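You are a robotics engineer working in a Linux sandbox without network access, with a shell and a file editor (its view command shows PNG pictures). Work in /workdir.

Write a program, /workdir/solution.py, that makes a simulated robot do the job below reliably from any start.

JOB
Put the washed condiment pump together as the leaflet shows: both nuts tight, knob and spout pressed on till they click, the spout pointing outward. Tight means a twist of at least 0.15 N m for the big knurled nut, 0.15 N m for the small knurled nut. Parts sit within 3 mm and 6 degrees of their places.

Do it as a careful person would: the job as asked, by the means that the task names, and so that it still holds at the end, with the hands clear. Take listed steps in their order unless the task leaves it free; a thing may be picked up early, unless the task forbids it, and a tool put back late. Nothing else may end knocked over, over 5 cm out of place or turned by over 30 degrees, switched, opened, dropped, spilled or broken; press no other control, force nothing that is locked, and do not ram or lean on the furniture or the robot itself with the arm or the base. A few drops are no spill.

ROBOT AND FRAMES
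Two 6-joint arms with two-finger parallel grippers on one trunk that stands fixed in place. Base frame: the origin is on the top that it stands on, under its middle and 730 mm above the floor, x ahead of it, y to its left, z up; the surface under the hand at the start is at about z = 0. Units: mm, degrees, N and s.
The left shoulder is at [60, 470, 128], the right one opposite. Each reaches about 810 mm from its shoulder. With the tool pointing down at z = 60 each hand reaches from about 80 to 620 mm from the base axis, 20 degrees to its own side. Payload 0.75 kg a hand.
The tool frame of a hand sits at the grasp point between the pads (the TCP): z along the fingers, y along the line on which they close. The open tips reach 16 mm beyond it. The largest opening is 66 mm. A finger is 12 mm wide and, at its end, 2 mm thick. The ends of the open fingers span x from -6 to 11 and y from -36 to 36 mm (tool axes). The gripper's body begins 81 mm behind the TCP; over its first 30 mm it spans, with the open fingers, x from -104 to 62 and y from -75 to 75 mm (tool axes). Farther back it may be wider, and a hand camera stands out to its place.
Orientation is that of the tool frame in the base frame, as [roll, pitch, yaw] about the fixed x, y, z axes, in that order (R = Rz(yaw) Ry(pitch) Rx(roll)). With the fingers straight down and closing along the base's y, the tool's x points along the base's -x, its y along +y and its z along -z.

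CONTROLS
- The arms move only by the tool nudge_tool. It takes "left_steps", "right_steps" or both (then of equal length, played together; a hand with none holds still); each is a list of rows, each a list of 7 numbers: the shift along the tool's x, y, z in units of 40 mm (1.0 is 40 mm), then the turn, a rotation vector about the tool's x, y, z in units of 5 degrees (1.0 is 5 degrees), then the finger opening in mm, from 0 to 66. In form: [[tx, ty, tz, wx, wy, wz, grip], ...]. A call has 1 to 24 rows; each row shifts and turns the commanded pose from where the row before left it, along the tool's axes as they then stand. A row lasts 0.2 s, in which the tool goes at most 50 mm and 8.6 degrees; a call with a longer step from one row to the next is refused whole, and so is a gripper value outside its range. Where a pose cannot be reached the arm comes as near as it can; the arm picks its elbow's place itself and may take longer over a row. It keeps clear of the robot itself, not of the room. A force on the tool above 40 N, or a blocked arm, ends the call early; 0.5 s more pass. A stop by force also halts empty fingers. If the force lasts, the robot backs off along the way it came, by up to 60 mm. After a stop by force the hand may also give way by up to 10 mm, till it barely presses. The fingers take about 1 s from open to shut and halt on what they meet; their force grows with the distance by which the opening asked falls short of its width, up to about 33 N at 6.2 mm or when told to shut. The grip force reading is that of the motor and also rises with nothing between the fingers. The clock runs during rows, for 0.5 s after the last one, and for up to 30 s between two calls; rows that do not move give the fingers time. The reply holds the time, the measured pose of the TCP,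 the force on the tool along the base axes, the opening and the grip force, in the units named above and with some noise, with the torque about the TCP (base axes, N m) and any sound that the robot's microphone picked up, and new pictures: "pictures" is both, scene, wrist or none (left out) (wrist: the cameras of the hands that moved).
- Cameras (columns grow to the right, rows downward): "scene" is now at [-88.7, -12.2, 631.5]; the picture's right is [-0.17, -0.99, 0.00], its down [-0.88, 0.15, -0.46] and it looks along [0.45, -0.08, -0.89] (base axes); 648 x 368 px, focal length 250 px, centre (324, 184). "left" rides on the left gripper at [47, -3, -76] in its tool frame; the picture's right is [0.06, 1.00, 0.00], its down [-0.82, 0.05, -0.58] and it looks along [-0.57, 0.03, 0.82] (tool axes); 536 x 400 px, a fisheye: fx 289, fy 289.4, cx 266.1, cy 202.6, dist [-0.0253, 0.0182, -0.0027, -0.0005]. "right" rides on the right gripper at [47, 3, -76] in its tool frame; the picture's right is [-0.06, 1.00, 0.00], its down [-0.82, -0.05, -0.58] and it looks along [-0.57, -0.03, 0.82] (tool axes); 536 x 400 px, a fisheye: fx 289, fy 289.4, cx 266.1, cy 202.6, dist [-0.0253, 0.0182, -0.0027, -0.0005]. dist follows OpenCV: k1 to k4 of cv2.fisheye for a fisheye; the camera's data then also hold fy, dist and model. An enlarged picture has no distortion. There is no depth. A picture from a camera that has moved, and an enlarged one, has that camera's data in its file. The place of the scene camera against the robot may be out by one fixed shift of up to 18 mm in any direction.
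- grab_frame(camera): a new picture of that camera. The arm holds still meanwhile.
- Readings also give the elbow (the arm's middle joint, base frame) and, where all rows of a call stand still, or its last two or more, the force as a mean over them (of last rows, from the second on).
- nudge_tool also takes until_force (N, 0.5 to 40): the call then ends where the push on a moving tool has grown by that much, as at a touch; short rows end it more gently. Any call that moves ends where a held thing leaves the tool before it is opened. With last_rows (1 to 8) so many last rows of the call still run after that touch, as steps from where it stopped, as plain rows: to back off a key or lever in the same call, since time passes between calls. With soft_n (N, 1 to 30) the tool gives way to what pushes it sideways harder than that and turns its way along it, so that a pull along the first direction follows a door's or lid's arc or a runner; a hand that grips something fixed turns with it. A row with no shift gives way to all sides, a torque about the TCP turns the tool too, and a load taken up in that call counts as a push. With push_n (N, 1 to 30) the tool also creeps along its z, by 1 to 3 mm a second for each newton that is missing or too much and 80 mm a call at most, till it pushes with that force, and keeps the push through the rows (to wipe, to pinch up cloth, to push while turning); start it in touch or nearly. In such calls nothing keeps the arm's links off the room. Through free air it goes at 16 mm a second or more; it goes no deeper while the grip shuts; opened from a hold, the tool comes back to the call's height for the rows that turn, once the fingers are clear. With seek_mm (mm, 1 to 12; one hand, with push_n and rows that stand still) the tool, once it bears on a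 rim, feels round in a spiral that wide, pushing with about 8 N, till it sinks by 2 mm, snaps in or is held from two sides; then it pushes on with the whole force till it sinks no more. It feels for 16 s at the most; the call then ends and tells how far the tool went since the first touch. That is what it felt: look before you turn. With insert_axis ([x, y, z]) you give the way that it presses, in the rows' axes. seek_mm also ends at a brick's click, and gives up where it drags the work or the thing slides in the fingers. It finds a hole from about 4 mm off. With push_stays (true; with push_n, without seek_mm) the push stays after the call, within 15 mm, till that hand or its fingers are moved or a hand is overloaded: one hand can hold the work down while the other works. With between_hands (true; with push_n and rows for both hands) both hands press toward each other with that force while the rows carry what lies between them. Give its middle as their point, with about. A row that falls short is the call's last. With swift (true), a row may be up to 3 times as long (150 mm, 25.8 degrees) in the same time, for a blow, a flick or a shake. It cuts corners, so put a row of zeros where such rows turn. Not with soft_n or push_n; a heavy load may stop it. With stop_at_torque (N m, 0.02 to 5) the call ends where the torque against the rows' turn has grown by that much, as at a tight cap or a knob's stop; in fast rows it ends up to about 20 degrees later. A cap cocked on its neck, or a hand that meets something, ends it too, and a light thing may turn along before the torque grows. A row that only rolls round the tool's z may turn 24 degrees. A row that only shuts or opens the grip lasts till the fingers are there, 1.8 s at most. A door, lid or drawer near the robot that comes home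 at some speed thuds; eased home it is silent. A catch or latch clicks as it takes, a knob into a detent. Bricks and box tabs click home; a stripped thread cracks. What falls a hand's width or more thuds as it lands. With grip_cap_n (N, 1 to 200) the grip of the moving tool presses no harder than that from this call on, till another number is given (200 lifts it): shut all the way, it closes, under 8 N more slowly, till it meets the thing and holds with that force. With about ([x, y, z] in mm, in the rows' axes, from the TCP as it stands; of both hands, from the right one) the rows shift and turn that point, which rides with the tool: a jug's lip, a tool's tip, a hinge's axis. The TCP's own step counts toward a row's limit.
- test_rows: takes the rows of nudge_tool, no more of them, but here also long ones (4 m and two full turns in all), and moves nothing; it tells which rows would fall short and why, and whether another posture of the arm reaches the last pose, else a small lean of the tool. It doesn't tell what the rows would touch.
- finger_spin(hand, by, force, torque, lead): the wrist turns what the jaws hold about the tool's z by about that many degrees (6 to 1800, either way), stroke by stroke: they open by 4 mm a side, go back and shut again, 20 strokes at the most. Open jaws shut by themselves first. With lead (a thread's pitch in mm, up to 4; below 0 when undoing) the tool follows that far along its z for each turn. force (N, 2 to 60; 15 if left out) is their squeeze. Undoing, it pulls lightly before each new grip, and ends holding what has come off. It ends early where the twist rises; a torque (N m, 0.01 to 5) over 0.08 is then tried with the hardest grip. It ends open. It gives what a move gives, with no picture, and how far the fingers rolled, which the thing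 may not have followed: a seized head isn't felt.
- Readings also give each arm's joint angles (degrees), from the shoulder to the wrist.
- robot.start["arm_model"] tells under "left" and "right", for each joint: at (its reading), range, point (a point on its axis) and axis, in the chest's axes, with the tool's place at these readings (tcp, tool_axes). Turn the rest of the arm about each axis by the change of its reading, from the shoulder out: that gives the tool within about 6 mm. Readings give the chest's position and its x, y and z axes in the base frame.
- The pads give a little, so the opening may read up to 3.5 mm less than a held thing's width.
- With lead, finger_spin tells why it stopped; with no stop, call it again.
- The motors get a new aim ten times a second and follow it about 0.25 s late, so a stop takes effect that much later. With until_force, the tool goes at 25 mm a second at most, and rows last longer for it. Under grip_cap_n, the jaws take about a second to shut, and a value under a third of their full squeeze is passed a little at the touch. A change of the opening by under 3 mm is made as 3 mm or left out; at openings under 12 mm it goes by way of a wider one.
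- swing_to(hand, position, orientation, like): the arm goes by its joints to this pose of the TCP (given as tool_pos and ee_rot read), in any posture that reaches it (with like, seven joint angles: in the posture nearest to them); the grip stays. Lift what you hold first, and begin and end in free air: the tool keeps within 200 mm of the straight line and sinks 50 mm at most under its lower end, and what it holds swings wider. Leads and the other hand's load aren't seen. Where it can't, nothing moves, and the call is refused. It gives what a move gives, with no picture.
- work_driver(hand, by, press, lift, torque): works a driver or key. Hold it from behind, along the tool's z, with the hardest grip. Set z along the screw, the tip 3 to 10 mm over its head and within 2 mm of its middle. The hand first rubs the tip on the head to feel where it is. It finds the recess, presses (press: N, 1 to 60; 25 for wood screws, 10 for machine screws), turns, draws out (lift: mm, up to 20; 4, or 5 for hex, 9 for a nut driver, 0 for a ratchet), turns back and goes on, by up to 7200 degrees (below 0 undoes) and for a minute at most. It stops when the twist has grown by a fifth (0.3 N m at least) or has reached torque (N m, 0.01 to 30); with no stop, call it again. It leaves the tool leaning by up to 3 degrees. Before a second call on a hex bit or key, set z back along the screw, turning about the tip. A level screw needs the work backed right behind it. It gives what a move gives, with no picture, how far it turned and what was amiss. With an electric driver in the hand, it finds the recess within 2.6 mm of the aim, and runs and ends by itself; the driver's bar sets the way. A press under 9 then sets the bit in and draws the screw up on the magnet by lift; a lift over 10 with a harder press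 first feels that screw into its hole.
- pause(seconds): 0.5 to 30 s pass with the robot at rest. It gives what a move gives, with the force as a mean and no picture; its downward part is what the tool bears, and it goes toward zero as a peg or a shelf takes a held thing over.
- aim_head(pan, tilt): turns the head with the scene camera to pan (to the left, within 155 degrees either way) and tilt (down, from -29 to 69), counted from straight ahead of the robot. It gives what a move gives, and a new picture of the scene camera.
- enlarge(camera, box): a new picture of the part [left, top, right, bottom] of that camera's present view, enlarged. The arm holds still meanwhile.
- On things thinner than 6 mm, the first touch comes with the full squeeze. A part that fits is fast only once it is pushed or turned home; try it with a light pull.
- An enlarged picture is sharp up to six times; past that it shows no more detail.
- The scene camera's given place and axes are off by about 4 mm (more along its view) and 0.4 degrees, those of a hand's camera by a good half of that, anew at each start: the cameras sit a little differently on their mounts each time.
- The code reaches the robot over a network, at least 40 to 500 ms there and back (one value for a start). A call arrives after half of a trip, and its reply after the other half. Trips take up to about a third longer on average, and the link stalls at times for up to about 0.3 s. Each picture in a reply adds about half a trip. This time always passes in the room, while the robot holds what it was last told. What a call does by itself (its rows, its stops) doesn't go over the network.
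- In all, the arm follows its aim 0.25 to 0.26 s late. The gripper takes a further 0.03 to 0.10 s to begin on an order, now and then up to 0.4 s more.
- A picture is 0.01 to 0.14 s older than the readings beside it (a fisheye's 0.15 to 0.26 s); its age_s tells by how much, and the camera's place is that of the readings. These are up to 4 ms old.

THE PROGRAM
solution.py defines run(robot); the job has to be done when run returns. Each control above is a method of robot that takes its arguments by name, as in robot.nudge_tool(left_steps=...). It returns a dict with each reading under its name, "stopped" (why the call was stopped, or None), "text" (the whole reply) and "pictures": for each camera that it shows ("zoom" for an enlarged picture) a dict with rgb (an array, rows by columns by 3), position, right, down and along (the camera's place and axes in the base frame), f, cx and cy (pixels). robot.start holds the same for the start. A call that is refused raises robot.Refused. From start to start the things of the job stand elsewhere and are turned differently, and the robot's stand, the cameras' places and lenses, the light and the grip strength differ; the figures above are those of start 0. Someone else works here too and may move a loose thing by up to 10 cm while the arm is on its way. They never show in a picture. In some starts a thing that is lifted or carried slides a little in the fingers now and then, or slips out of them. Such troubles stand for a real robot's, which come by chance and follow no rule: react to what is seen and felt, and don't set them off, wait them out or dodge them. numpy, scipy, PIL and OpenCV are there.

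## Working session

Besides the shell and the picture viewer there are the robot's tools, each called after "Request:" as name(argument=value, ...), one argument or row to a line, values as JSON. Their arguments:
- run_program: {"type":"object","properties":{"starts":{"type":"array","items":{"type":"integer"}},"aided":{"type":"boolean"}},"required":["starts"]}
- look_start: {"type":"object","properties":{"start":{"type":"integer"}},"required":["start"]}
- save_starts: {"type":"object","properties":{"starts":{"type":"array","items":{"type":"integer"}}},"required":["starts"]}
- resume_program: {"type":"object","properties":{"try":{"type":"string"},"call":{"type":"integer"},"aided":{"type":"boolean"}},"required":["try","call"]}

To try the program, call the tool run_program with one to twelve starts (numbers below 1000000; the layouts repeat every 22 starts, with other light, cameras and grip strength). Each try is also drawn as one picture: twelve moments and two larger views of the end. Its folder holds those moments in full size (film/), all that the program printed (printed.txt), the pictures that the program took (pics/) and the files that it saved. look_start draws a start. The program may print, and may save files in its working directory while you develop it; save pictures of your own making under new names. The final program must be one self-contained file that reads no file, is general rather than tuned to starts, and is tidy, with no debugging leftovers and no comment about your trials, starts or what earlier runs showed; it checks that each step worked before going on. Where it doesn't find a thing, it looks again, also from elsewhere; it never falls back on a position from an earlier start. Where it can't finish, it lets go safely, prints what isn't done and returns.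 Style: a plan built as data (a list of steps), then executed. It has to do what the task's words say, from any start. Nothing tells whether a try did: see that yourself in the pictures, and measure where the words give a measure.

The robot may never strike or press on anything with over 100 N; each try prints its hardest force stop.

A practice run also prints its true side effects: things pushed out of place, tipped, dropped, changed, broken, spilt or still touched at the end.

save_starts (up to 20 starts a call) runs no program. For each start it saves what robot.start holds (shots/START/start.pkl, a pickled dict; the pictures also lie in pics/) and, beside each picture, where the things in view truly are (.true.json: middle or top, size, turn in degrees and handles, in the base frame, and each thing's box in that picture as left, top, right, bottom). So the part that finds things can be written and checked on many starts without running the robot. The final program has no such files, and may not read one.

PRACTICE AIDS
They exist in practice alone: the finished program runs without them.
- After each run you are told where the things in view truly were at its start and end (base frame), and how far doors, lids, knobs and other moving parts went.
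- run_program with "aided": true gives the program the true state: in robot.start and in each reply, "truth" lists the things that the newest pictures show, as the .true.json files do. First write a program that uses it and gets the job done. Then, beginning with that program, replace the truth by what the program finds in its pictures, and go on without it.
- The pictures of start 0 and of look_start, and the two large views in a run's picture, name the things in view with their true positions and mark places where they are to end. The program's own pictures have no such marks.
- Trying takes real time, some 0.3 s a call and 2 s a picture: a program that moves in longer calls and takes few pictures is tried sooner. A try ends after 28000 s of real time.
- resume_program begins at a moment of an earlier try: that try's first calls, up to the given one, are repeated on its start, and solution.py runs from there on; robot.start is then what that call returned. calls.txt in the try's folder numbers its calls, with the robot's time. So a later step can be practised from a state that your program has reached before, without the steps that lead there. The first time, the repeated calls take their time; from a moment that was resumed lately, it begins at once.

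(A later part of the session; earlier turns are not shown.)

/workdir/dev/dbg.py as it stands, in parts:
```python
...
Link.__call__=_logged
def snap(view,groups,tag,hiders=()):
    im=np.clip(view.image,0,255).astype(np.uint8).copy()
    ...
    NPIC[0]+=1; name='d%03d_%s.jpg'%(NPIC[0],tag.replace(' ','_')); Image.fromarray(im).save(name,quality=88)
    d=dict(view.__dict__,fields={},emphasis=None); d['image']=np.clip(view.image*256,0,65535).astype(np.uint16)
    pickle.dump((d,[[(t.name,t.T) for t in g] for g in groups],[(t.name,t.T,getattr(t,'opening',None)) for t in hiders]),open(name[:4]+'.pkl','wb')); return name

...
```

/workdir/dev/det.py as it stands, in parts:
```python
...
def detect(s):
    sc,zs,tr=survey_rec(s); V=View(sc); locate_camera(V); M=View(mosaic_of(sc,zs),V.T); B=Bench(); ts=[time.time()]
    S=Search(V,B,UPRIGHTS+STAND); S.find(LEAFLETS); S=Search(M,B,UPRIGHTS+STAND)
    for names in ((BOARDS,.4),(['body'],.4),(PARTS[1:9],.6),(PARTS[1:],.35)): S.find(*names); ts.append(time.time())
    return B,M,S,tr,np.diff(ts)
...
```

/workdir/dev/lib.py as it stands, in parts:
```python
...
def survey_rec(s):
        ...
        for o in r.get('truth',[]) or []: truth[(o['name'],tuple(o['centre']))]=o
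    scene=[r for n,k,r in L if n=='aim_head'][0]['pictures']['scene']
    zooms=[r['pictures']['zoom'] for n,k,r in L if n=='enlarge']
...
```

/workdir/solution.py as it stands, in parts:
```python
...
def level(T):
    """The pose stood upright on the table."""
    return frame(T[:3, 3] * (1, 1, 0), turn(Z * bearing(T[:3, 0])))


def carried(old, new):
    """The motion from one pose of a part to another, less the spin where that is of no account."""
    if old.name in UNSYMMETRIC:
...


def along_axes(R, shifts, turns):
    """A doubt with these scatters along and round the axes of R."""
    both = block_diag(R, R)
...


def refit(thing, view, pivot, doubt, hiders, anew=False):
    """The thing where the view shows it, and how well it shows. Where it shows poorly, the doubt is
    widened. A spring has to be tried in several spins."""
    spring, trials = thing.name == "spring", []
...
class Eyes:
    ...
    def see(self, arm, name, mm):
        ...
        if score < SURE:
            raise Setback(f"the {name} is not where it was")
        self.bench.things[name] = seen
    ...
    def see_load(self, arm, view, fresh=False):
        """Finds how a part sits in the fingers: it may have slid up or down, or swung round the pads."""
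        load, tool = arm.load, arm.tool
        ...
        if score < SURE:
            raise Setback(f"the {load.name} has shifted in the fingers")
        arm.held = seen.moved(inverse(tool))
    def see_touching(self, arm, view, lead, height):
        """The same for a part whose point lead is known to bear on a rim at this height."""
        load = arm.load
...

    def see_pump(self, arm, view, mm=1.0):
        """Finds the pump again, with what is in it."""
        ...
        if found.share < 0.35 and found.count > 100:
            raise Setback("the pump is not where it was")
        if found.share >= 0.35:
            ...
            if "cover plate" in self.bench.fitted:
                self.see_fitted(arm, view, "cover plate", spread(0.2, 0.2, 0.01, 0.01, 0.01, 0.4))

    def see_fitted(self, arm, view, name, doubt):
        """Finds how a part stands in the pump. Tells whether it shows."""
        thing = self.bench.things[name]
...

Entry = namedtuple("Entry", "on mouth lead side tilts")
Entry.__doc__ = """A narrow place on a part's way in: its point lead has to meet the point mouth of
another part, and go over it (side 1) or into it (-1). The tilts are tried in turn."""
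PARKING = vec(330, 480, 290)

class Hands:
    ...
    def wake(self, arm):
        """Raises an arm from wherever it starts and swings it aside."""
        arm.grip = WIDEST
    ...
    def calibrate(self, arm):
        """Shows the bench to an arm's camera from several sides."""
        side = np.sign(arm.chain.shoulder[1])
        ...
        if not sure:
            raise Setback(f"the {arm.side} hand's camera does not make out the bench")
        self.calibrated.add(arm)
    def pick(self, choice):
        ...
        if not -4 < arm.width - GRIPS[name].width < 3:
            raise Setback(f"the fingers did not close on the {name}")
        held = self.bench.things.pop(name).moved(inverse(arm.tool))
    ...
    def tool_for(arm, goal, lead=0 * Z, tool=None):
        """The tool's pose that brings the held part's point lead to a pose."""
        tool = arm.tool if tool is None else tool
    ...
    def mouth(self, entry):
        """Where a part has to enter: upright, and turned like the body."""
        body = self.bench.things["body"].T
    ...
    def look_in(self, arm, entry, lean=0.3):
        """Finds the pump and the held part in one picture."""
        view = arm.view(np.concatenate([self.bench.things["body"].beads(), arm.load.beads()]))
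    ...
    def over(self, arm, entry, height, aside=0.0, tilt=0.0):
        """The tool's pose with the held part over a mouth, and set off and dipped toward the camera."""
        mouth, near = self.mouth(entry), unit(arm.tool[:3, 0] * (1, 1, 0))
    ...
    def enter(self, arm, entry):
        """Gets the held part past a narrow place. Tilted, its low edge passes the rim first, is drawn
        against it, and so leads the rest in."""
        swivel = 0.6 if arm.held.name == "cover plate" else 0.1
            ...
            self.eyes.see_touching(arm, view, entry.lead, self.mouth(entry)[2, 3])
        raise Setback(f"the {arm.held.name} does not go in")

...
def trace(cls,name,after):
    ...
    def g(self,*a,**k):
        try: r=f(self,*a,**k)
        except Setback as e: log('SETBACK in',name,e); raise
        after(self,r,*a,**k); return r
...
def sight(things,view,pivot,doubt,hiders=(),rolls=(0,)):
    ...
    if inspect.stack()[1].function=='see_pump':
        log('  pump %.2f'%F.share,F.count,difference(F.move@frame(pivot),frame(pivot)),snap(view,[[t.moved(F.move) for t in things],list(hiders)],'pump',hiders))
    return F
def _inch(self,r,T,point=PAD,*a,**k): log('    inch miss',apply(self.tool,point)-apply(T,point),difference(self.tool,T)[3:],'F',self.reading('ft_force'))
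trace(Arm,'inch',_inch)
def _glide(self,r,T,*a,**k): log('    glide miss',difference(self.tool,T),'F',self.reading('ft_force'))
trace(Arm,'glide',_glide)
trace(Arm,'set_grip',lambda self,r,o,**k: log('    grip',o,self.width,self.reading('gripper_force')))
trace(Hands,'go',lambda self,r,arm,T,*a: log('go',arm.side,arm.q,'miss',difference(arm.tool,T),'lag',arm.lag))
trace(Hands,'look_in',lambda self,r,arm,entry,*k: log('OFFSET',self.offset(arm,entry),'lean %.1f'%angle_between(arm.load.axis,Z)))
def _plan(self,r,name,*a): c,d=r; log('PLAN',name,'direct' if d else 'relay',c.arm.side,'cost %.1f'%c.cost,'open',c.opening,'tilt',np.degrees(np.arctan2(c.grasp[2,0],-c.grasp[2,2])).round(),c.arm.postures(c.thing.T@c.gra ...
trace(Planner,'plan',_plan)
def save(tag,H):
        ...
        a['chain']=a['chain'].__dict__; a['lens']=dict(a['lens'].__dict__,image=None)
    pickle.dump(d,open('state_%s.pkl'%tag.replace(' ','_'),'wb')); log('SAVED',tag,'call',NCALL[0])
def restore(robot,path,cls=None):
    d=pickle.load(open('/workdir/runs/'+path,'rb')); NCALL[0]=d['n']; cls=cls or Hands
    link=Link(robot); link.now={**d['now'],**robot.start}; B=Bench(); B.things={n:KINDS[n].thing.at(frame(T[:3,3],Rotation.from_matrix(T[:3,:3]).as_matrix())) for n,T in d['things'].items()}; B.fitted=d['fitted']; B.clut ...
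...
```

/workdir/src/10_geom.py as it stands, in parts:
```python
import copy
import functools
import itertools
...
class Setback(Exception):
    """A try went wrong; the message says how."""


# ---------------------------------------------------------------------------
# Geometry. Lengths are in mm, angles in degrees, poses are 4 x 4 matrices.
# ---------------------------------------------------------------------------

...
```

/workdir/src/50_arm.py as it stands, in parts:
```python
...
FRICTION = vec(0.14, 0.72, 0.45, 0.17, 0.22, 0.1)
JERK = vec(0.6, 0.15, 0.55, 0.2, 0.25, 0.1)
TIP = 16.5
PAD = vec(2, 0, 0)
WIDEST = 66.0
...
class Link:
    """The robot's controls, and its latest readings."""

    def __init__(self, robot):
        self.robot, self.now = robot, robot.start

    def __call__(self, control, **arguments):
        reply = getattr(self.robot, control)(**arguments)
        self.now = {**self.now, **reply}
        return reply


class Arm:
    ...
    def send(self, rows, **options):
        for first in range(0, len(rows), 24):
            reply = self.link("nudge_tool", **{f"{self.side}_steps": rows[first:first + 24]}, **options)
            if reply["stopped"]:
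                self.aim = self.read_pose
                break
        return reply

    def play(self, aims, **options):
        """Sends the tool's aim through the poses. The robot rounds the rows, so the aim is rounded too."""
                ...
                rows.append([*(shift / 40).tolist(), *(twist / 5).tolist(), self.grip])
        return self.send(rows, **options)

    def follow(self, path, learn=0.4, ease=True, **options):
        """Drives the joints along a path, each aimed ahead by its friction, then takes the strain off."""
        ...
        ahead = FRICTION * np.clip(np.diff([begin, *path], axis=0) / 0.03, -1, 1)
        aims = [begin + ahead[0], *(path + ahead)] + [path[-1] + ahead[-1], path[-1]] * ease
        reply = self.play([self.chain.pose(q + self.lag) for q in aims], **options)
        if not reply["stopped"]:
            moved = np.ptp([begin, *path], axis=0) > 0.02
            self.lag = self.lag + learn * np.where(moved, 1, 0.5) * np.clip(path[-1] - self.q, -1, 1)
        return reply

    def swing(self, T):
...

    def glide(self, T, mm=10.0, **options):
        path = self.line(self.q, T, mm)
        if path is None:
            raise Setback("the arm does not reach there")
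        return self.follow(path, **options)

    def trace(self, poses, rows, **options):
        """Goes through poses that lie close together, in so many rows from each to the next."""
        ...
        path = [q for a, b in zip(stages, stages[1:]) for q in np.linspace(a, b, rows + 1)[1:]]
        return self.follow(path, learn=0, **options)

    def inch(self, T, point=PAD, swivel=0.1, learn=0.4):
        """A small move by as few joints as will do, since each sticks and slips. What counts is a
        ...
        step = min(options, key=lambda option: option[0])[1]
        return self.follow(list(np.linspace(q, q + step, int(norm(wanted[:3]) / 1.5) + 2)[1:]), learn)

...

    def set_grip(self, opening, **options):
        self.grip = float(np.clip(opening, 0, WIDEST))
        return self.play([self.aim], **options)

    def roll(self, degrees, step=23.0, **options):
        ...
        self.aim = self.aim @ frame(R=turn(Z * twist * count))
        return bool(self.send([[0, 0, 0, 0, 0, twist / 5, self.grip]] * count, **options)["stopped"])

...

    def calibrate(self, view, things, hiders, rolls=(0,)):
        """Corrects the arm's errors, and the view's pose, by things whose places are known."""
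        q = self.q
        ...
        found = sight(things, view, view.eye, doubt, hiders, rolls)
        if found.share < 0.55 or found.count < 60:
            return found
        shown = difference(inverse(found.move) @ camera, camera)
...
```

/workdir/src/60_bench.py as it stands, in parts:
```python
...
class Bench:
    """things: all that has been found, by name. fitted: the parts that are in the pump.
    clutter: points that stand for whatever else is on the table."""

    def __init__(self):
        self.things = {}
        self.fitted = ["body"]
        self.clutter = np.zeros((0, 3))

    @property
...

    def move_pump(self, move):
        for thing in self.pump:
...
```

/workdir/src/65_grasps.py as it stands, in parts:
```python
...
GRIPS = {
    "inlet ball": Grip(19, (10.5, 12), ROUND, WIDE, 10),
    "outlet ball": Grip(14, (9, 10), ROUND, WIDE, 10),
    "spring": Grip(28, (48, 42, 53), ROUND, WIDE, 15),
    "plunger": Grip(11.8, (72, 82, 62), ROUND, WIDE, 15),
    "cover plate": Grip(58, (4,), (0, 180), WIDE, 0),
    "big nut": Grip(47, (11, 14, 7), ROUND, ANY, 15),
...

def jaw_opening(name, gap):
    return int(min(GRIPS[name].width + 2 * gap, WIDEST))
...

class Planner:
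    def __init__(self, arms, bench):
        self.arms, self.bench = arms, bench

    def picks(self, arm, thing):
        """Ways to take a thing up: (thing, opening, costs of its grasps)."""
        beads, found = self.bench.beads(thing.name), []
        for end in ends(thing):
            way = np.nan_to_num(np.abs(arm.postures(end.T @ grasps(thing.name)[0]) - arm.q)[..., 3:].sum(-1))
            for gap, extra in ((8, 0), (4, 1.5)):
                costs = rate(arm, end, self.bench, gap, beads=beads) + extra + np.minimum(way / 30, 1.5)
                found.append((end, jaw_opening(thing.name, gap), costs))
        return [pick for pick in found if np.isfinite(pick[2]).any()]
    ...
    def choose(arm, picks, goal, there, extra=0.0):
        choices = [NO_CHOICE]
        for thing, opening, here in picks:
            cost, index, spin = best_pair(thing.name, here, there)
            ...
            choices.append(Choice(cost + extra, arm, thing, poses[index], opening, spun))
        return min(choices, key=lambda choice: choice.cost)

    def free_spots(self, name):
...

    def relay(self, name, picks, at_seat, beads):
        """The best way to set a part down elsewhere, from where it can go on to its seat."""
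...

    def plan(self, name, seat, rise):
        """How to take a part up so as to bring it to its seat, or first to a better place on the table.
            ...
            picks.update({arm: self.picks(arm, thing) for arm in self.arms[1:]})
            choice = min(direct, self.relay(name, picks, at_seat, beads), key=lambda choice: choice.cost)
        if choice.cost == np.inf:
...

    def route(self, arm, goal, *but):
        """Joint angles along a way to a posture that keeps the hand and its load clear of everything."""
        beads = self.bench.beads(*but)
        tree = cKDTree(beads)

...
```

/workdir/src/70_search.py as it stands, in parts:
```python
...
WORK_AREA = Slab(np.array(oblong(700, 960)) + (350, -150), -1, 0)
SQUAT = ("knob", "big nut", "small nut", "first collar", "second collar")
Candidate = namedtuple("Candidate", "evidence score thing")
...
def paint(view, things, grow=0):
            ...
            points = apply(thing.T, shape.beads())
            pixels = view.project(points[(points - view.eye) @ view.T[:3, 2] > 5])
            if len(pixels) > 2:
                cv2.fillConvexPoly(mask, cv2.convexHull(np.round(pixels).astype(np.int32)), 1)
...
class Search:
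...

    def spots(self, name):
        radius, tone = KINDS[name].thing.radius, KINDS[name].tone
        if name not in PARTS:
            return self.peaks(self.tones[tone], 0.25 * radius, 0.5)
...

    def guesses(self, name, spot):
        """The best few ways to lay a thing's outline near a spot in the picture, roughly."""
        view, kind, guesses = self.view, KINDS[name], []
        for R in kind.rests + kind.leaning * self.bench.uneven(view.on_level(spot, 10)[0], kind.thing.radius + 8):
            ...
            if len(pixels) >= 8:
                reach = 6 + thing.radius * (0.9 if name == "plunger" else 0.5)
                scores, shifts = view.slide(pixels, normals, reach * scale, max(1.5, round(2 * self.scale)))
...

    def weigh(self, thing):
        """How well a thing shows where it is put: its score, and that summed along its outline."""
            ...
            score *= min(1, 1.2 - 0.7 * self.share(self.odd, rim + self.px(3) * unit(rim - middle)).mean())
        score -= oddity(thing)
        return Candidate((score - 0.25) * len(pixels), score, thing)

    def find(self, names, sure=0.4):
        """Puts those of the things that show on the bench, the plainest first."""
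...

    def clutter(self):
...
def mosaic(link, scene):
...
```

```bash
cd /workdir; python - <<'E'
def edit(p,*pairs):
    s=open(p).read()
    for a,b in pairs:
        assert s.count(a)==1,(p,a,s.count(a))
        s=s.replace(a,b)
    open(p,'w').write(s)

edit('src/50_arm.py',
('''    """The robot's controls, and its latest readings."""

    def __init__(self, robot):
        self.robot, self.now = robot, robot.start

    def __call__(self, control, **arguments):
        reply = getattr(self.robot, control)(**arguments)
        self.now = {**self.now, **reply}
        return reply
''','''    """The robot's controls, its latest readings, and how many snaps it has heard."""

    def __init__(self, robot):
        self.robot, self.now, self.snaps = robot, robot.start, 0

    def __call__(self, control, **arguments):
        try:
            reply = getattr(self.robot, control)(**arguments)
        except self.robot.Refused as refusal:
            raise Setback(f"the robot refused a move ({refusal})") from refusal
        self.now = {**self.now, **reply}
        self.snaps += "snap" in reply["text"]
        return reply
'''),
('''JERK = vec(0.6, 0.15, 0.55, 0.2, 0.25, 0.1)
''','''JERK = vec(0.6, 0.15, 0.55, 0.2, 0.25, 0.1)
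STIFFNESS = vec(4500, 4500, 4500, 2000, 2000, 2000)  # N mm a degree
'''),
('''        for first in range(0, len(rows), 24):
            reply = self.link("nudge_tool", **{f"{self.side}_steps": rows[first:first + 24]}, **options)
            if reply["stopped"]:
                self.aim = self.read_pose
                break
        return reply
''','''        """Plays rows. Tells whether they ended at a stop that the options ask for."""
        for first in range(0, len(rows), 24):
            width = self.width
            reply = self.link("nudge_tool", **{f"{self.side}_steps": rows[first:first + 24]}, **options)
            if reply["stopped"]:
                self.aim = self.read_pose
                if not options:
                    raise Setback(f"the {self.side} arm was {reply['stopped']}")
                return True
            if self.held is not None and self.width < width - 5:
                raise Setback(f"the {self.held.name} has slipped")
        return False
'''),
('''    def play(self, aims, **options):''','''    def play(self, aims):'''),
('''        return self.send(rows, **options)
''','''        self.send(rows)
'''),
('''    def follow(self, path, learn=0.4, ease=True, **options):''','''    def follow(self, path, learn=0.4):'''),
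('''        aims = [begin + ahead[0], *(path + ahead)] + [path[-1] + ahead[-1], path[-1]] * ease
        reply = self.play([self.chain.pose(q + self.lag) for q in aims], **options)
        if not reply["stopped"]:
            moved = np.ptp([begin, *path], axis=0) > 0.02
            self.lag = self.lag + learn * np.where(moved, 1, 0.5) * np.clip(path[-1] - self.q, -1, 1)
        return reply
''','''        aims = [begin + ahead[0], *(path + ahead), path[-1] + ahead[-1], path[-1]]
        self.play([self.chain.pose(q + self.lag) for q in aims])
        moved = np.ptp([begin, *path], axis=0) > 0.02
        self.lag = self.lag + learn * np.where(moved, 1, 0.5) * np.clip(path[-1] - self.q, -1, 1)
'''),
('''    def glide(self, T, mm=10.0, **options):''','''    def bear_down(self, q, newtons):
        """Aims the joints so that, at rest on something in posture q, the hand pushes straight down."""
        torques = -newtons * np.degrees(self.chain.jacobian(q)[2])
        self.play([self.chain.pose(q + self.lag + torques / STIFFNESS)] * 2)

    def glide(self, T, mm=10.0, learn=0.4):'''),
('''        return self.follow(path, **options)
''','''        self.follow(path, learn)
'''),
('''    def trace(self, poses, rows, **options):''','''    def trace(self, poses, rows):'''),
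('''        return self.follow(path, learn=0, **options)''','''        self.follow(path, learn=0)'''),
('''    def inch(self, T, point=PAD, swivel=0.1, learn=0.4):''','''    def inch(self, T, point, swivel):'''),
('''        return self.follow(list(np.linspace(q, q + step, int(norm(wanted[:3]) / 1.5) + 2)[1:]), learn)''','''        self.follow(list(np.linspace(q, q + step, int(norm(wanted[:3]) / 1.5) + 2)[1:]))'''),
('''    def set_grip(self, opening, **options):
        self.grip = float(np.clip(opening, 0, WIDEST))
        return self.play([self.aim], **options)''','''    def set_grip(self, opening):
        self.grip = float(np.clip(opening, 0, WIDEST))
        self.play([self.aim])'''),
('''        return bool(self.send([[0, 0, 0, 0, 0, twist / 5, self.grip]] * count, **options)["stopped"])''','''        return self.send([[0, 0, 0, 0, 0, twist / 5, self.grip]] * count, **options)'''),
)

edit('src/60_bench.py',
('''    clutter: points that stand for whatever else is on the table."""''','''    doubted: things that are no longer where they were last seen. clutter: points that stand for
    whatever else is on the table."""'''),
('''        self.fitted = ["body"]
''','''        self.fitted = ["body"]
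        self.doubted = set()
'''),
('''    def move_pump(self, move):''','''    def lost(self, names):
        return [name for name in names if name in self.doubted or name not in self.things]

    def in_pump(self, place):
        """The pose of a part that sits at this place in the body's frame."""
        return self.things["body"].T @ frame(place)

    def kind(self, name):
        """What to look for under a name: the body comes with all that is in it."""
        if name != "body" or len(self.pump) < 2:
            return KINDS[name]
        back = inverse(self.things[name].T)
        return KINDS[name]._replace(thing=Thing(name, [thing.moved(back) for thing in self.pump]))

    def without(self, names):
        other = copy.copy(self)
        other.things = {thing.name: thing for thing in self.others(*names, *self.fitted * ("body" in names))}
        return other

    def put(self, thing):
        """Notes where a thing has been found."""
        if thing.name == "body" and self.pump:
            self.move_pump(thing.T @ inverse(self.things["body"].T))
        else:
            self.things[thing.name] = thing
        self.doubted.discard(thing.name)

    def move_pump(self, move):'''))

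edit('src/70_search.py',
('''    def spots(self, name):
        radius, tone = KINDS[name].thing.radius, KINDS[name].tone
        if name not in PARTS:''','''    def spots(self, kind):
        radius, tone = kind.thing.radius, kind.tone
        if kind.thing.name not in PARTS:'''),
('''    def guesses(self, name, spot):''','''    def guesses(self, kind, spot):'''),
('''        view, kind, guesses = self.view, KINDS[name], []''','''        view, guesses = self.view, []'''),
('''(0.9 if name == "plunger" else 0.5)''','''(0.9 if thing.name == "plunger" else 0.5)'''),
('''        score -= oddity(thing)
        return Candidate((score - 0.25) * len(pixels), score, thing)''','''        return Candidate((score + favour - oddity(thing) - 0.15) * len(pixels), score, thing)'''),
('''    def weigh(self, thing):''','''    def weigh(self, thing, favour=0.0):'''),
)
s=open('src/70_search.py').read()
old=s[s.index('    def find(self, names'):s.index('    def clutter(self)')]
s=s.replace(old,'''    def find(self, kinds, sure, hunches=()):
        """Puts those things of these kinds that show on the bench, the plainest first, and returns them."""
        self.explain()
        trials, drawn, found = [(hunch, 0.05) for hunch in hunches], {}, []
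        for kind in kinds:
            name, shapes = kind.thing.name, id(kind.thing.shapes)
            if shapes not in drawn:
                guesses = sorted((guess for spot in self.spots(kind) for guess in self.guesses(kind, spot)),
                                 key=lambda guess: -guess[0])
                drawn[shapes] = [self.refined(thing) for score, thing in guesses[:15] if score > 0.15]
                if name in BOARDS:
                    drawn[shapes] += [thing.at(thing.T @ frame(R=turn(180 * Z))) for thing in drawn[shapes]]
            trials += [(thing.named(name), 0) for thing in drawn[shapes]]
        while True:
            trials = [trial for trial in trials if trial[0].name not in self.bench.things]
            candidates = [self.weigh(*trial) for trial in trials]
            trials = [trial for trial, candidate in zip(trials, candidates) if candidate.score > sure]
            if not trials:
                self.view.fields = {0: self.edges}
                return found
            best = max((candidate for candidate in candidates if candidate.score > sure), key=lambda one: one.evidence)
            found.append(best.thing)
            self.bench.things[best.thing.name] = best.thing
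            self.explain()

''')
open('src/70_search.py','w').write(s)
edit('dev/det.py',("S.find(LEAFLETS)","S.find([KINDS[n] for n in LEAFLETS],.35)"),("S.find(*names)","S.find([KINDS[n] for n in B.lost(names[0])],names[1])"))

s=open('src/65_grasps.py').read()
old=s[s.index('    def relay(self, name'):s.index('    def plan(self, name')]
s=s.replace(old,'''    def rests(self, thing):
        return [resting(thing, R, spot) for spot in self.free_spots(thing.name) for R in KINDS[thing.name].steady]

    def relay(self, name, picks, at_seat, beads):
        """The best way to set a part down elsewhere, from where it can go on to its seat."""
        main, rests = self.arms[0], self.rests(self.bench.things[name])
        tables = [rate(main, rest, self.bench, 6) + RELAY + angle_between(rest.axis, Z) / 60 for rest in rests]
        onward = [best_pair(name, table, at_seat)[0] for table in tables]
        by_way = np.min([at_seat + np.inf] + [table + cost for table, cost in zip(tables, onward)], axis=0)
        onward = [min(cost, best_pair(name, table, by_way)[0]) for table, cost in zip(tables, onward)]

        def transfer(arm, rest, cost, beads=None):
            if beads is not None and np.isfinite(cost):
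                cost = max(cost, min(best_pair(name, rate(main, rest, self.bench, 6, beads=beads), there)[0] + RELAY
                                     for there in (at_seat, by_way)))
            return self.choose(arm, picks[arm], rest, rate(arm, rest, self.bench, 6, beads=beads), cost)

        ways = [(arm, *pair) for arm in picks for pair in zip(rests, onward) if picks[arm] and np.isfinite(pair[1])]
        ways.sort(key=lambda way: transfer(*way).cost)
        return cheapest(transfer(*way, beads) for way in ways[:6])

    def carry(self, arm, goals, gap, rise=25.0):
        """The best way to bring what an arm holds to one of some poses."""
        name, beads = arm.held.name, self.bench.beads()
        poses, costs = grasps(name)
        apart = norm((poses - inverse(arm.held.T))[..., :3, :] * (1, 1, 1, 0.03), axis=(-2, -1)) + 9 * np.isinf(costs)
        picks = [(arm.load, jaw_opening(name, gap), np.where(apart == apart.min(), costs, np.inf))]

        def to(goal, beads=None):
            return self.choose(arm, picks, goal, rate(arm, goal, self.bench, gap, rise, beads))

        goals = sorted((arm.held.at(goal) for goal in goals), key=lambda goal: to(goal).cost)
        return cheapest(to(goal, beads) for goal in goals[:4])

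''')
s=s.replace("choices = [NO_CHOICE]\n","choices = []\n").replace("        return min(choices, key=lambda choice: choice.cost)\n","        return cheapest(choices)\n")
s=s.replace("choice = min(direct, self.relay(name, picks, at_seat, beads), key=lambda choice: choice.cost)","choice = cheapest([direct, self.relay(name, picks, at_seat, beads)])")
s=s.replace('''def jaw_opening(name, gap):''','''def cheapest(choices):
    return min([NO_CHOICE, *choices], key=lambda choice: choice.cost)


def jaw_opening(name, gap):''')
s=s.replace('''class Planner:
    def __init__(self, arms, bench):
        self.arms, self.bench = arms, bench
''','''class Planner:
    """spent: the tool's poses in which the present part has been taken to no avail."""

    def __init__(self, arms, bench):
        self.arms, self.bench, self.spent = arms, bench, []
''')
s=s.replace('''            way = np.nan_to_num(np.abs(arm.postures(end.T @ grasps(thing.name)[0]) - arm.q)[..., 3:].sum(-1))
            for gap, extra in ((8, 0), (4, 1.5)):
                costs = rate(arm, end, self.bench, gap, beads=beads) + extra + np.minimum(way / 30, 1.5)
''','''            poses = end.T @ grasps(thing.name)[0]
            way = np.minimum(np.nan_to_num(np.abs(arm.postures(poses) - arm.q)[..., 3:].sum(-1)) / 30, 1.5)
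            again = sum(norm((poses - T)[..., :3, :] * (1, 1, 1, 0.01), axis=(-2, -1)) < 0.8 for T in self.spent)
            for gap, extra in ((8, 0), (4, 1.5)):
                costs = rate(arm, end, self.bench, gap, beads=beads) + extra + way + 2 * again
''')
s=s.replace('''    def route(self, arm, goal, *but):
        """Joint angles along a way to a posture that keeps the hand and its load clear of everything."""
        beads = self.bench.beads(*but)
''','''    def easiest(self, arm, poses, spare):
        """Of some poses of the tool, the one that the arm takes most easily, with so many mm to spare."""
        beads, poses = self.bench.beads(), np.array(poses)
        q = arm.postures(poses)
        costs = strain(q) + np.nan_to_num(np.abs(q - arm.q).sum(-1)) / 100
        costs += cramp(np.array([hand_room(T, round(arm.grip), beads) for T in poses]) - spare)
        if costs.min() == np.inf:
            raise Setback("the arm does not reach there")
        return poses[np.argmin(costs)]

    def route(self, arm, goal):
        """Joint angles along a way to a posture that keeps the hand and its load clear of everything."""
        beads = self.bench.beads()
''')
open('src/65_grasps.py','w').write(s)
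E
cat > src/75_eyes.py <<'E'


# ---------------------------------------------------------------------------
# Keeping the bench up to date by what the cameras show.
# ---------------------------------------------------------------------------

SURE = 0.5


def level(T):
    """The pose stood upright on the table."""
    return frame(T[:3, 3] * (1, 1, 0), turn(Z * bearing(T[:3, 0])))


def carried(old, new):
    """The motion from one pose of a part to another, less the spin where that is of no account."""
    if old.name in UNSYMMETRIC:
        return new.T @ inverse(old.T)
    return shifted(about(old.middle, turn_onto(old.axis, new.axis)), new.middle - old.middle)


def along_axes(R, shifts, turns):
    """A doubt with these scatters along and round the axes of R."""
    both = block_diag(R, R)
    return both @ spread(*shifts, *turns) @ both.T


def refit(thing, view, pivot, doubt, hiders, anew=False):
    """The thing where the view shows it, and how well it shows. Where it shows poorly, the doubt is
    widened. A spring has to be tried in several spins."""
    spring, trials = thing.name == "spring", []
    loose = np.r_[0 * Z, thing.axis] * (10 if spring else 0)
    for factor, handicap in ((1, 0), (9, 0.08)):
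        for spin in range(0, 360, 40) if spring and (anew or handicap) else (0,):
            spun = thing.moved(about(thing.middle, turn(thing.axis * spin)))
            found = sight([spun], view, pivot, factor * doubt + thing.doubt + np.outer(loose, loose), hiders)
            seen = spun.moved(found.move)
            trials.append((seen, view.agreement([seen], hiders), handicap))
        seen, score, _ = max(trials, key=lambda trial: trial[1] - trial[2])
        if score > SURE + 0.1:
            break
    seen.doubt = thing.doubt / 3
    return seen, score


class Eyes:
    def __init__(self, link, bench):
        self.link, self.bench, self.head = link, bench, None

    @staticmethod
    def hiders(arm):
        return [arm.fingers] + ([] if arm.held is None else [arm.load])

    def overview(self):
        """The scene camera's picture of the bench: whole, and enlarged."""
        picture = self.link("aim_head", pan=-8, tilt=62)["pictures"]["scene"]
        view = View(picture, self.head)
        if self.head is None:
            locate_camera(view)
            self.head = view.T
        return view, View(mosaic(self.link, picture), self.head)

    def survey(self):
        """Finds all that the scene camera shows, the large and plain things first."""
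        whole, enlarged = self.overview()
        Search(whole, self.bench, UPRIGHTS + STAND).find([KINDS[name] for name in LEAFLETS], 0.35)
        search = Search(enlarged, self.bench, UPRIGHTS + STAND)
        for names, sure in ((BOARDS, 0.35), (PARTS[:1], 0.35), (PARTS[1:9], 0.6), (PARTS[1:], 0.35)):
            search.find([KINDS[name] for name in self.bench.lost(names)], sure)
        self.bench.clutter = search.clutter()

    def review(self, view, hiders, wanted, sure=0.45):
        """Looks for the wanted things, and for any loose part that does not show where it should."""
        bench, hiders = self.bench, hiders + UPRIGHTS + STAND
        names = list(wanted)
        for thing in bench.others(*wanted, *bench.fitted, *BOARDS, *LEAFLETS):
            before = hiders + bench.others(thing.name, *BOARDS)
            shown = len(view.outline([thing], before)[0]) * 4 / view.scale(thing.middle)
            if thing.name in bench.doubted or (shown > 4 * thing.radius and view.best_shift([thing], 5, before)[1] < 0.3):
                names.append(thing.name)
        if names:
            hunches = [self.nearby(view, hiders, name, 2.0)[0] for name in names if name in bench.things and name != "body"]
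            bench.doubted.update(wanted)
            search = Search(view, bench.without(names), hiders)
            for thing in search.find([bench.kind(name) for name in names], sure, hunches):
                bench.put(thing)

    def take_bearings(self, arm, wanted=None, sure=0.45):
        """Sets the arm's idea of its pose right by all that is known on the bench. If things are
        wanted, the same picture is searched for them."""
        view = arm.view()
        arm.calibrate(view, self.bench.others(*self.bench.doubted), self.hiders(arm))
        if wanted is not None:
            self.review(view, self.hiders(arm), wanted, sure)

    def nearby(self, view, hiders, name, mm):
        """A loose part where a view shows it within a few times mm of where it was, and how well."""
        thing = self.bench.things[name]
        tilt = 0.3 if abs(thing.axis[2]) > 0.9995 else 2 * mm
        doubt = spread(mm, mm, 0.6 + 0.1 * tilt, tilt, tilt, 1.5 * mm)
        return refit(thing, view, thing.middle, doubt, hiders + self.bench.others(name), mm > 1)

    def see(self, arm, name, mm):
        """Finds a loose part again from close by. Returns how it has moved."""
        thing = self.bench.things[name]
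        seen, score = self.nearby(arm.view(thing.beads()), [arm.fingers], name, mm)
        if score < SURE:
            self.bench.doubted.add(name)
            raise Setback(f"the {name} is not where it was")
        self.bench.put(seen)
        return carried(thing, seen)

    def see_load(self, arm, view=None, fresh=False):
        """Finds how a part sits in the fingers: it may have slid up or down, or swung round the pads."""
        load, tool = arm.load, arm.tool
        doubt = along_axes(tool[:3, :3], (0.3, 1.0 if fresh else 0.3, 0.3), (1.0, 2.0, 1.0)) + spread(0, 0, 1.5, 0, 0, 0)
        pivot = apply(tool, PAD + (TIP - BITE) * Z)
        seen, score = refit(load, view or arm.view(load.beads()), pivot, doubt, [arm.fingers] + self.bench.pump)
        if score < SURE:
            raise Setback(f"the {load.name} has shifted in the fingers")
        arm.held = seen.moved(inverse(tool))

    def see_touching(self, arm, view, lead, height):
        """The same for a part whose point lead is known to bear on a rim at this height."""
        load = arm.load
        point = apply(load.T, lead)
        ray = unit(point - view.eye)
        load = load.at(shifted(load.T, ray * (height - point[2]) / ray[2]))
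        doubt = spread(1, 1, 0.1, 0, 0, 0) + along_axes(arm.tool[:3, :3], 0 * Z, (0.3, 0.5, 0.3))
        seen, score = refit(load, view, apply(load.T, lead), doubt, [arm.fingers] + self.bench.pump)
        if score >= SURE:
            arm.held = seen.moved(inverse(arm.tool))

    def see_pump(self, arm, mm=1.0):
        """Finds the pump again, with what is in it. Returns the picture, which also shows the arm's load."""
        body = self.bench.things["body"]
        view = arm.view(np.concatenate([thing.beads() for thing in self.bench.pump + self.hiders(arm)[1:]]))
        back = level(body.T) @ inverse(body.T)
        things = [thing.moved(back) for thing in self.bench.pump]
        for scatter in (mm, 4 * mm):
            doubt = spread(scatter, scatter, 0.5, 0.2, 0.2, 0.7 * scatter)
            found = sight(things, view, apply(back @ body.T, 100 * Z), doubt, self.hiders(arm))
            if found.share >= 0.35:
                self.bench.move_pump(found.move @ back)
                if "cover plate" in self.bench.fitted:
                    self.see_fitted(arm, view, "cover plate", spread(0.2, 0.2, 0.01, 0.01, 0.01, 0.4))
            if found.share >= 0.35 or found.count <= 100:
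                return view
        self.bench.doubted.add("body")
        raise Setback("the pump is not where it was")

    def see_fitted(self, arm, view, name, doubt):
        """Finds how a part stands in the pump. Tells whether it shows."""
        thing = self.bench.things[name]
        seen, score = refit(thing, view, thing.T[:3, 3], doubt, self.hiders(arm) + self.bench.others(name))
        if score >= SURE:
            self.bench.things[name] = seen
        return score >= SURE
E
cat > src/80_hands.py <<'E'


# ---------------------------------------------------------------------------
# Handling parts.
# ---------------------------------------------------------------------------

Entry = namedtuple("Entry", "on mouth lead side tilts")
Entry.__doc__ = """A narrow place on a part's way in: its point lead has to meet the point mouth of
another part, and go over it (side 1) or into it (-1). The tilts are tried in turn; with none, the
place is wide enough to go straight through."""
PARKING = vec(330, 480, 290)
LOOKOUTS = [vec(x, y, 0) for y in (-220, -10, -420, 170) for x in (420, 200)]


class Hands:
    def __init__(self, link, bench):
        self.link, self.bench = link, bench
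        self.arms = [Arm(link, "right"), Arm(link, "left")]
        self.main = self.arms[0]
        self.eyes = Eyes(link, bench)
        self.planner = Planner(self.arms, bench)
        self.calibrated = []

    @staticmethod
    def parking(arm):
        return frame(PARKING * (1, np.sign(arm.chain.shoulder[1]), 1), DOWN)

    def wake(self, arm):
        """Raises an arm from wherever it starts and swings it aside."""
        arm.grip = WIDEST
        arm.play([shifted(arm.aim, max(0, PARKING[2] - arm.aim[2, 3]) * Z)])
        arm.swing(self.parking(arm))

    def park(self, arm):
        if norm(difference(arm.tool, self.parking(arm))[:3]) > 60:
            self.move(arm, self.parking(arm))

    def move(self, arm, T):
        goal = arm.postures(T)
        if np.isnan(goal).any():
            raise Setback("the arm does not reach there")
        arm.follow(self.planner.route(arm, goal))

    def go(self, arm, T):
        """Takes an arm to a pose, with the other one out of its way."""
        self.park(self.arms[arm is self.main])
        if arm not in self.calibrated:
            self.calibrate(arm)
        self.move(arm, T)

    def calibrate(self, arm):
        """Shows the bench to an arm's camera from several sides."""
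        side, sure = np.sign(arm.chain.shoulder[1]), False
        tour = (((300, 190, 290), 0, 0), ((330, 130, 250), 80, 0), ((300, 40, 230), 150, 15), ((270, 250, 230), -60, 20))
        for spot, yaw, tilt in tour:
            self.move(arm, frame(vec(*spot) * (1, side, 1), turn(Z * yaw * -side) @ turn(Y * tilt) @ DOWN))
            sure |= arm.calibrate(arm.view(), self.bench.others(), [arm.fingers], (0,) if sure else range(-6, 7, 3))
        if not sure:
            raise Setback(f"the {arm.side} hand's camera does not make out the bench")
        self.calibrated.append(arm)

    def look_at(self, arm, point, mm, slant=0.0, yaws=every(30)):
        """Takes a hand's camera to so far from a point, above it or at a slant."""
        if arm.held is None:
            arm.grip = WIDEST
        poses = []
        for yaw, extra in itertools.product(yaws, (0, -15, 15)):
            eye = point + mm * turn(Z * yaw) @ turn(Y * -slant) @ Z
            T = frame(R=turn(Z * yaw) @ DOWN @ turn(Y * (20 - slant + extra)))
            poses.append(shifted(T, eye - apply(T @ arm.mount, 0 * Z)))
        self.go(arm, self.planner.easiest(arm, poses, 8))

    def hunt(self, names):
        """Looks for lost things: where they last were, from the head, and all over the bench."""
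        bench = self.bench
        spots = [bench.things[name].middle * (1, 1, 0) for name in names if name in bench.things] + [None] + LOOKOUTS
        for sure, spot in itertools.product((0.5, 0.35), spots):
            if not bench.lost(names):
                return
            if spot is None:
                for arm in self.arms:
                    self.park(arm)
                self.eyes.review(self.eyes.overview()[1], [], bench.lost(names), sure)
                continue
            try:
                self.look_at(self.main, spot, 290)
            except Setback:
                continue
            self.eyes.take_bearings(self.main, bench.lost(names), sure)
        if bench.lost(names):
            raise Impasse(f"the {bench.lost(names)[0]} is nowhere to be seen")

    def approach(self, choice):
        """Brings the hand before a part and looks for it there. Returns the pose in which to grasp
        it, or None if it does not lie as was thought."""
        arm, thing = choice.arm, choice.thing
        arm.grip = choice.opening
        self.go(arm, backed(thing.T @ choice.grasp, BACK_OFF))
        self.eyes.take_bearings(arm, [thing.name])
        if self.bench.lost([thing.name]):
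            return None
        found = min(ends(self.bench.things[thing.name]), key=lambda end: angle_between(end.axis, thing.axis))
        self.bench.put(found)
        T = self.eyes.see(arm, thing.name, 1.5) @ carried(thing, found) @ thing.T @ choice.grasp
        change = difference(T, thing.T @ choice.grasp)
        return T if norm(change[:3]) < 7 and norm(change[3:]) < 8 else None

    def pick(self, arm, name, T):
        """Takes a part up, with the tool in this pose."""
        opening = arm.grip
        self.planner.spent.append(T)
        arm.glide(backed(T, 14))
        self.eyes.take_bearings(arm)
        T = self.eyes.see(arm, name, 1.0) @ T
        arm.glide(backed(T, 3), 5)
        arm.settle(T, mm=0.8, tries=3)
        arm.set_grip(0)
        if not -4 < arm.width - GRIPS[name].width < 3:
            arm.set_grip(opening)
            self.bench.doubted.add(name)
            raise Setback(f"the fingers did not close on the {name}")
        held = self.bench.things.pop(name).moved(inverse(arm.tool))
        arm.held = held.at(shifted(held.T, -Y * apply(held.T, apply(inverse(held.T), PAD + (TIP - BITE) * Z) * Z)[1]))
        arm.glide(shifted(arm.tool, 25 * Z))
        self.eyes.see_load(arm, fresh=True)

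    @staticmethod
    def tool_for(arm, goal, lead=0 * Z, tool=None):
        """The tool's pose that brings the held part's point lead to a pose."""
        tool = arm.tool if tool is None else tool
        load = arm.held.moved(tool)
        R = goal[:3, :3] @ load.T[:3, :3].T if load.name in UNSYMMETRIC else turn_onto(load.axis, goal[:3, 2])
        return frame(goal[:3, 3] + R @ (tool[:3, 3] - apply(load.T, lead)), R @ tool[:3, :3])

    def let_go(self, arm, opening):
        load, arm.held = arm.load, None
        self.bench.put(load)
        arm.set_grip(opening)
        arm.glide(backed(arm.tool, BACK_OFF))

    def put_down(self, choice, look=True):
        arm = choice.arm
        self.go(arm, shifted(self.tool_for(arm, choice.goal, tool=choice.goal @ choice.grasp), 25 * Z))
        self.eyes.take_bearings(arm, [])
        if look:
            self.eyes.see_load(arm)
        T = self.tool_for(arm, choice.goal)
        arm.glide(shifted(T, 4 * Z))
        arm.glide(shifted(T, -1 * Z), 2.5, learn=0)
        self.let_go(arm, choice.opening)

    def set_aside(self, arm):
        """Lays what an arm holds on a free spot of the table."""
        choice = self.planner.carry(arm, [rest.T for rest in self.planner.rests(arm.held)], 6)
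        if choice is NO_CHOICE:
            raise Setback(f"there is no room to set the {arm.held.name} down")
        self.put_down(choice, look=False)

    def withdraw(self, arm):
        """Lifts a hand clear of what it was at, and finds out whether it has lost its load."""
        if arm.held is None and arm.width > 5:
            arm.set_grip(max(arm.grip, arm.width + 10 * (arm.grip == 0)))
        else:
            arm.rest()
        if arm.held is not None and arm.width < 5:
            load, arm.held = arm.load, None
            self.bench.put(resting(load, KINDS[load.name].steady[0], load.middle * (1, 1, 0)))
            self.bench.doubted.add(load.name)
        own = np.concatenate([thing.beads() for thing in self.eyes.hiders(arm)])
        beads = self.bench.beads()
        near = beads[cKDTree(own[:, :2]).query(beads[:, :2])[0] < 20]
        rise = near[:, 2].max(initial=BOARD_TOP) + 15 - own[:, 2].min()
        if rise > 0:
            arm.glide(shifted(arm.tool, rise * Z) if arm.held is not None else backed(arm.tool, min(rise, BACK_OFF)), learn=0)

    def mouth(self, entry):
        """Where a part has to enter: upright, and turned like the body."""
        body = self.bench.things["body"].T
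        return frame(apply(self.bench.things[entry.on].T, entry.mouth), body[:3, :3])

    def offset(self, arm, entry):
        return apply(arm.load.T, entry.lead) - self.mouth(entry)[:3, 3]

    def look_in(self, arm, entry, lean=0.3):
        """Finds the pump and the held part in one picture."""
        view = self.eyes.see_pump(arm)
        if entry.on != "body":
            self.eyes.see_fitted(arm, view, entry.on, spread(0.1, 0.1, 0.1, lean, lean, 0.01))
        self.eyes.see_load(arm, view)
        return view

    def over(self, arm, entry, height, aside=0.0, tilt=0.0):
        """The tool's pose with the held part over a mouth, and set off and dipped toward the camera."""
        mouth, near = self.mouth(entry), unit(arm.tool[:3, 0] * (1, 1, 0))
        goal = frame(mouth[:3, 3] + height * Z + aside * near, turn(np.cross(Z, near) * tilt) @ mouth[:3, :3])
        return self.tool_for(arm, goal, entry.lead)

    def enter(self, arm, entry):
        """Gets the held part past a narrow place. Tilted, its low edge passes the rim first, is drawn
        against it, and so leads the rest in."""
        swivel = 0.6 if arm.held.name == "cover plate" else 0.1
        if not entry.tilts:
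            self.look_in(arm, entry)
            arm.glide(self.over(arm, entry, 3), 5)
            arm.settle(self.over(arm, entry, 0), apply(arm.held.T, entry.lead), 1.2, swivel)
            return
        for tilt in itertools.islice(itertools.cycle(entry.tilts), 9):
            aside = 1.3 * entry.side * bool(tilt)
            arm.glide(self.over(arm, entry, 9, aside, tilt), 6)
            self.look_in(arm, entry)
            hover = self.over(arm, entry, 4, aside, tilt)
            arm.glide(hover, 2)
            arm.settle(hover, apply(arm.held.T, entry.lead), 0.7, swivel, 2)
            way = ((-1.5, aside, tilt), (-2.5, -0.8 * aside, tilt), (-4, -0.3 * aside, 0), (-5.5, 0, 0))
            arm.trace([self.over(arm, entry, *stage) for stage in way], 4 if tilt else 2)
            view = self.look_in(arm, entry)
            offset = self.offset(arm, entry)
            if offset[2] < -2.2 and norm(offset[:2]) < 2.5:
                return
            self.eyes.see_touching(arm, view, entry.lead, self.mouth(entry)[2, 3])
        raise Setback(f"the {arm.held.name} does not go in")
E
cat > src/90_job.py <<'E'


# ---------------------------------------------------------------------------
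# The steps of the job.
# ---------------------------------------------------------------------------

Fitting = namedtuple("Fitting", "post release rest home entries")
Fitting.__doc__ = """How a part goes in: on which post; at what heights of its foot it is let go, comes
to rest, and is home; and past which narrow places."""
INTO_BARREL = Entry("body", BARREL + 107 * Z, 0 * Z, -1, (0, 0, 5))
OVER_RISER = Entry("body", RISER + 128 * Z, 0 * Z, 1, (8,))
OVER_ROD = Entry("plunger", 97.5 * Z, 0 * Z, 1, (0, 0, 8))
OVER_BARREL = INTO_BARREL._replace(side=1, tilts=(0, 5))
FITTINGS = {
    "inlet ball": Fitting(BARREL, 106, 18, 18, [INTO_BARREL._replace(tilts=())]),
    "spring": Fitting(BARREL, 68, 18, 18, [INTO_BARREL]),
    "plunger": Fitting(BARREL, 79, 76.2, 76.2, [INTO_BARREL]),
    "cover plate": Fitting(0 * Z, 87, 85, 85, [OVER_ROD._replace(lead=BARREL, tilts=()),
                                               OVER_RISER._replace(lead=RISER, tilts=(0, 0, 4)),
                                               OVER_BARREL._replace(lead=BARREL, tilts=(0, 0, 4))]),
    "small nut": Fitting(RISER, 101, 99, 93, [OVER_RISER]),
    "big nut": Fitting(BARREL, 100, 99, 93, [OVER_ROD._replace(lead=17 * Z), OVER_BARREL]),
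    "outlet ball": Fitting(RISER, 127, 117, 117, [OVER_RISER._replace(tilts=())]),
    "spout": Fitting(RISER, 118, 116, 114.5, [OVER_RISER]),
    "first collar": Fitting(BARREL, 116, 114, 114, [OVER_ROD]),
    "second collar": Fitting(BARREL, 131, 129, 129, [OVER_ROD]),
    "knob": Fitting(BARREL, 165, 164.5, 163.5, [OVER_ROD]),
}
PITCH = 2.0
TIGHT = 0.38


class Job:
    def __init__(self, robot):
        self.link, self.bench = Link(robot), Bench()
        self.hands = Hands(self.link, self.bench)
        self.arm, self.eyes, self.planner = self.hands.main, self.hands.eyes, self.hands.planner
        self.snaps_before = 0

    def place(self, name, height):
        return self.bench.in_pump(FITTINGS[name].post + height * Z)

    def assume(self, name, height):
        self.bench.put(KINDS[name].thing.at(self.place(name, height)))

    def misfit(self, name, height):
        """How far a part lies from its place at this height: a shift and a turn, in the body's axes."""
        thing, place = self.bench.things[name], self.place(name, height)
        return difference(inverse(place) @ carried(thing.at(place), thing) @ place, np.eye(4))

    def find(self, _):
        """Finds the pump's parts, and all that stands near them."""
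        for arm in self.hands.arms:
            self.hands.wake(arm)
        self.eyes.survey()
        self.hands.hunt(PARTS)

    def fetch(self, name, rise):
        """Gets a part into the main hand, if need be by way of the table or the other hand."""
        hands = self.hands
        for _ in range(8):
            hands.hunt(["body", name])
            choice, direct = self.planner.plan(name, self.place(name, FITTINGS[name].release), rise)
            T = hands.approach(choice)
            if T is not None:
                hands.pick(choice.arm, name, T)
                if direct:
                    return
                hands.put_down(choice)
        raise Setback(f"the {name} cannot be got hold of")

    def put_in(self, name):
        """Brings a part to its post, lets it go there, and sees that it has come to rest."""
        hands, arm, fitting = self.hands, self.arm, FITTINGS[name]
        if name not in self.bench.fitted:
            self.snaps_before = self.link.snaps
            first = fitting.entries[0]
            rise = hands.mouth(first)[2, 3] + 20 - fitting.release
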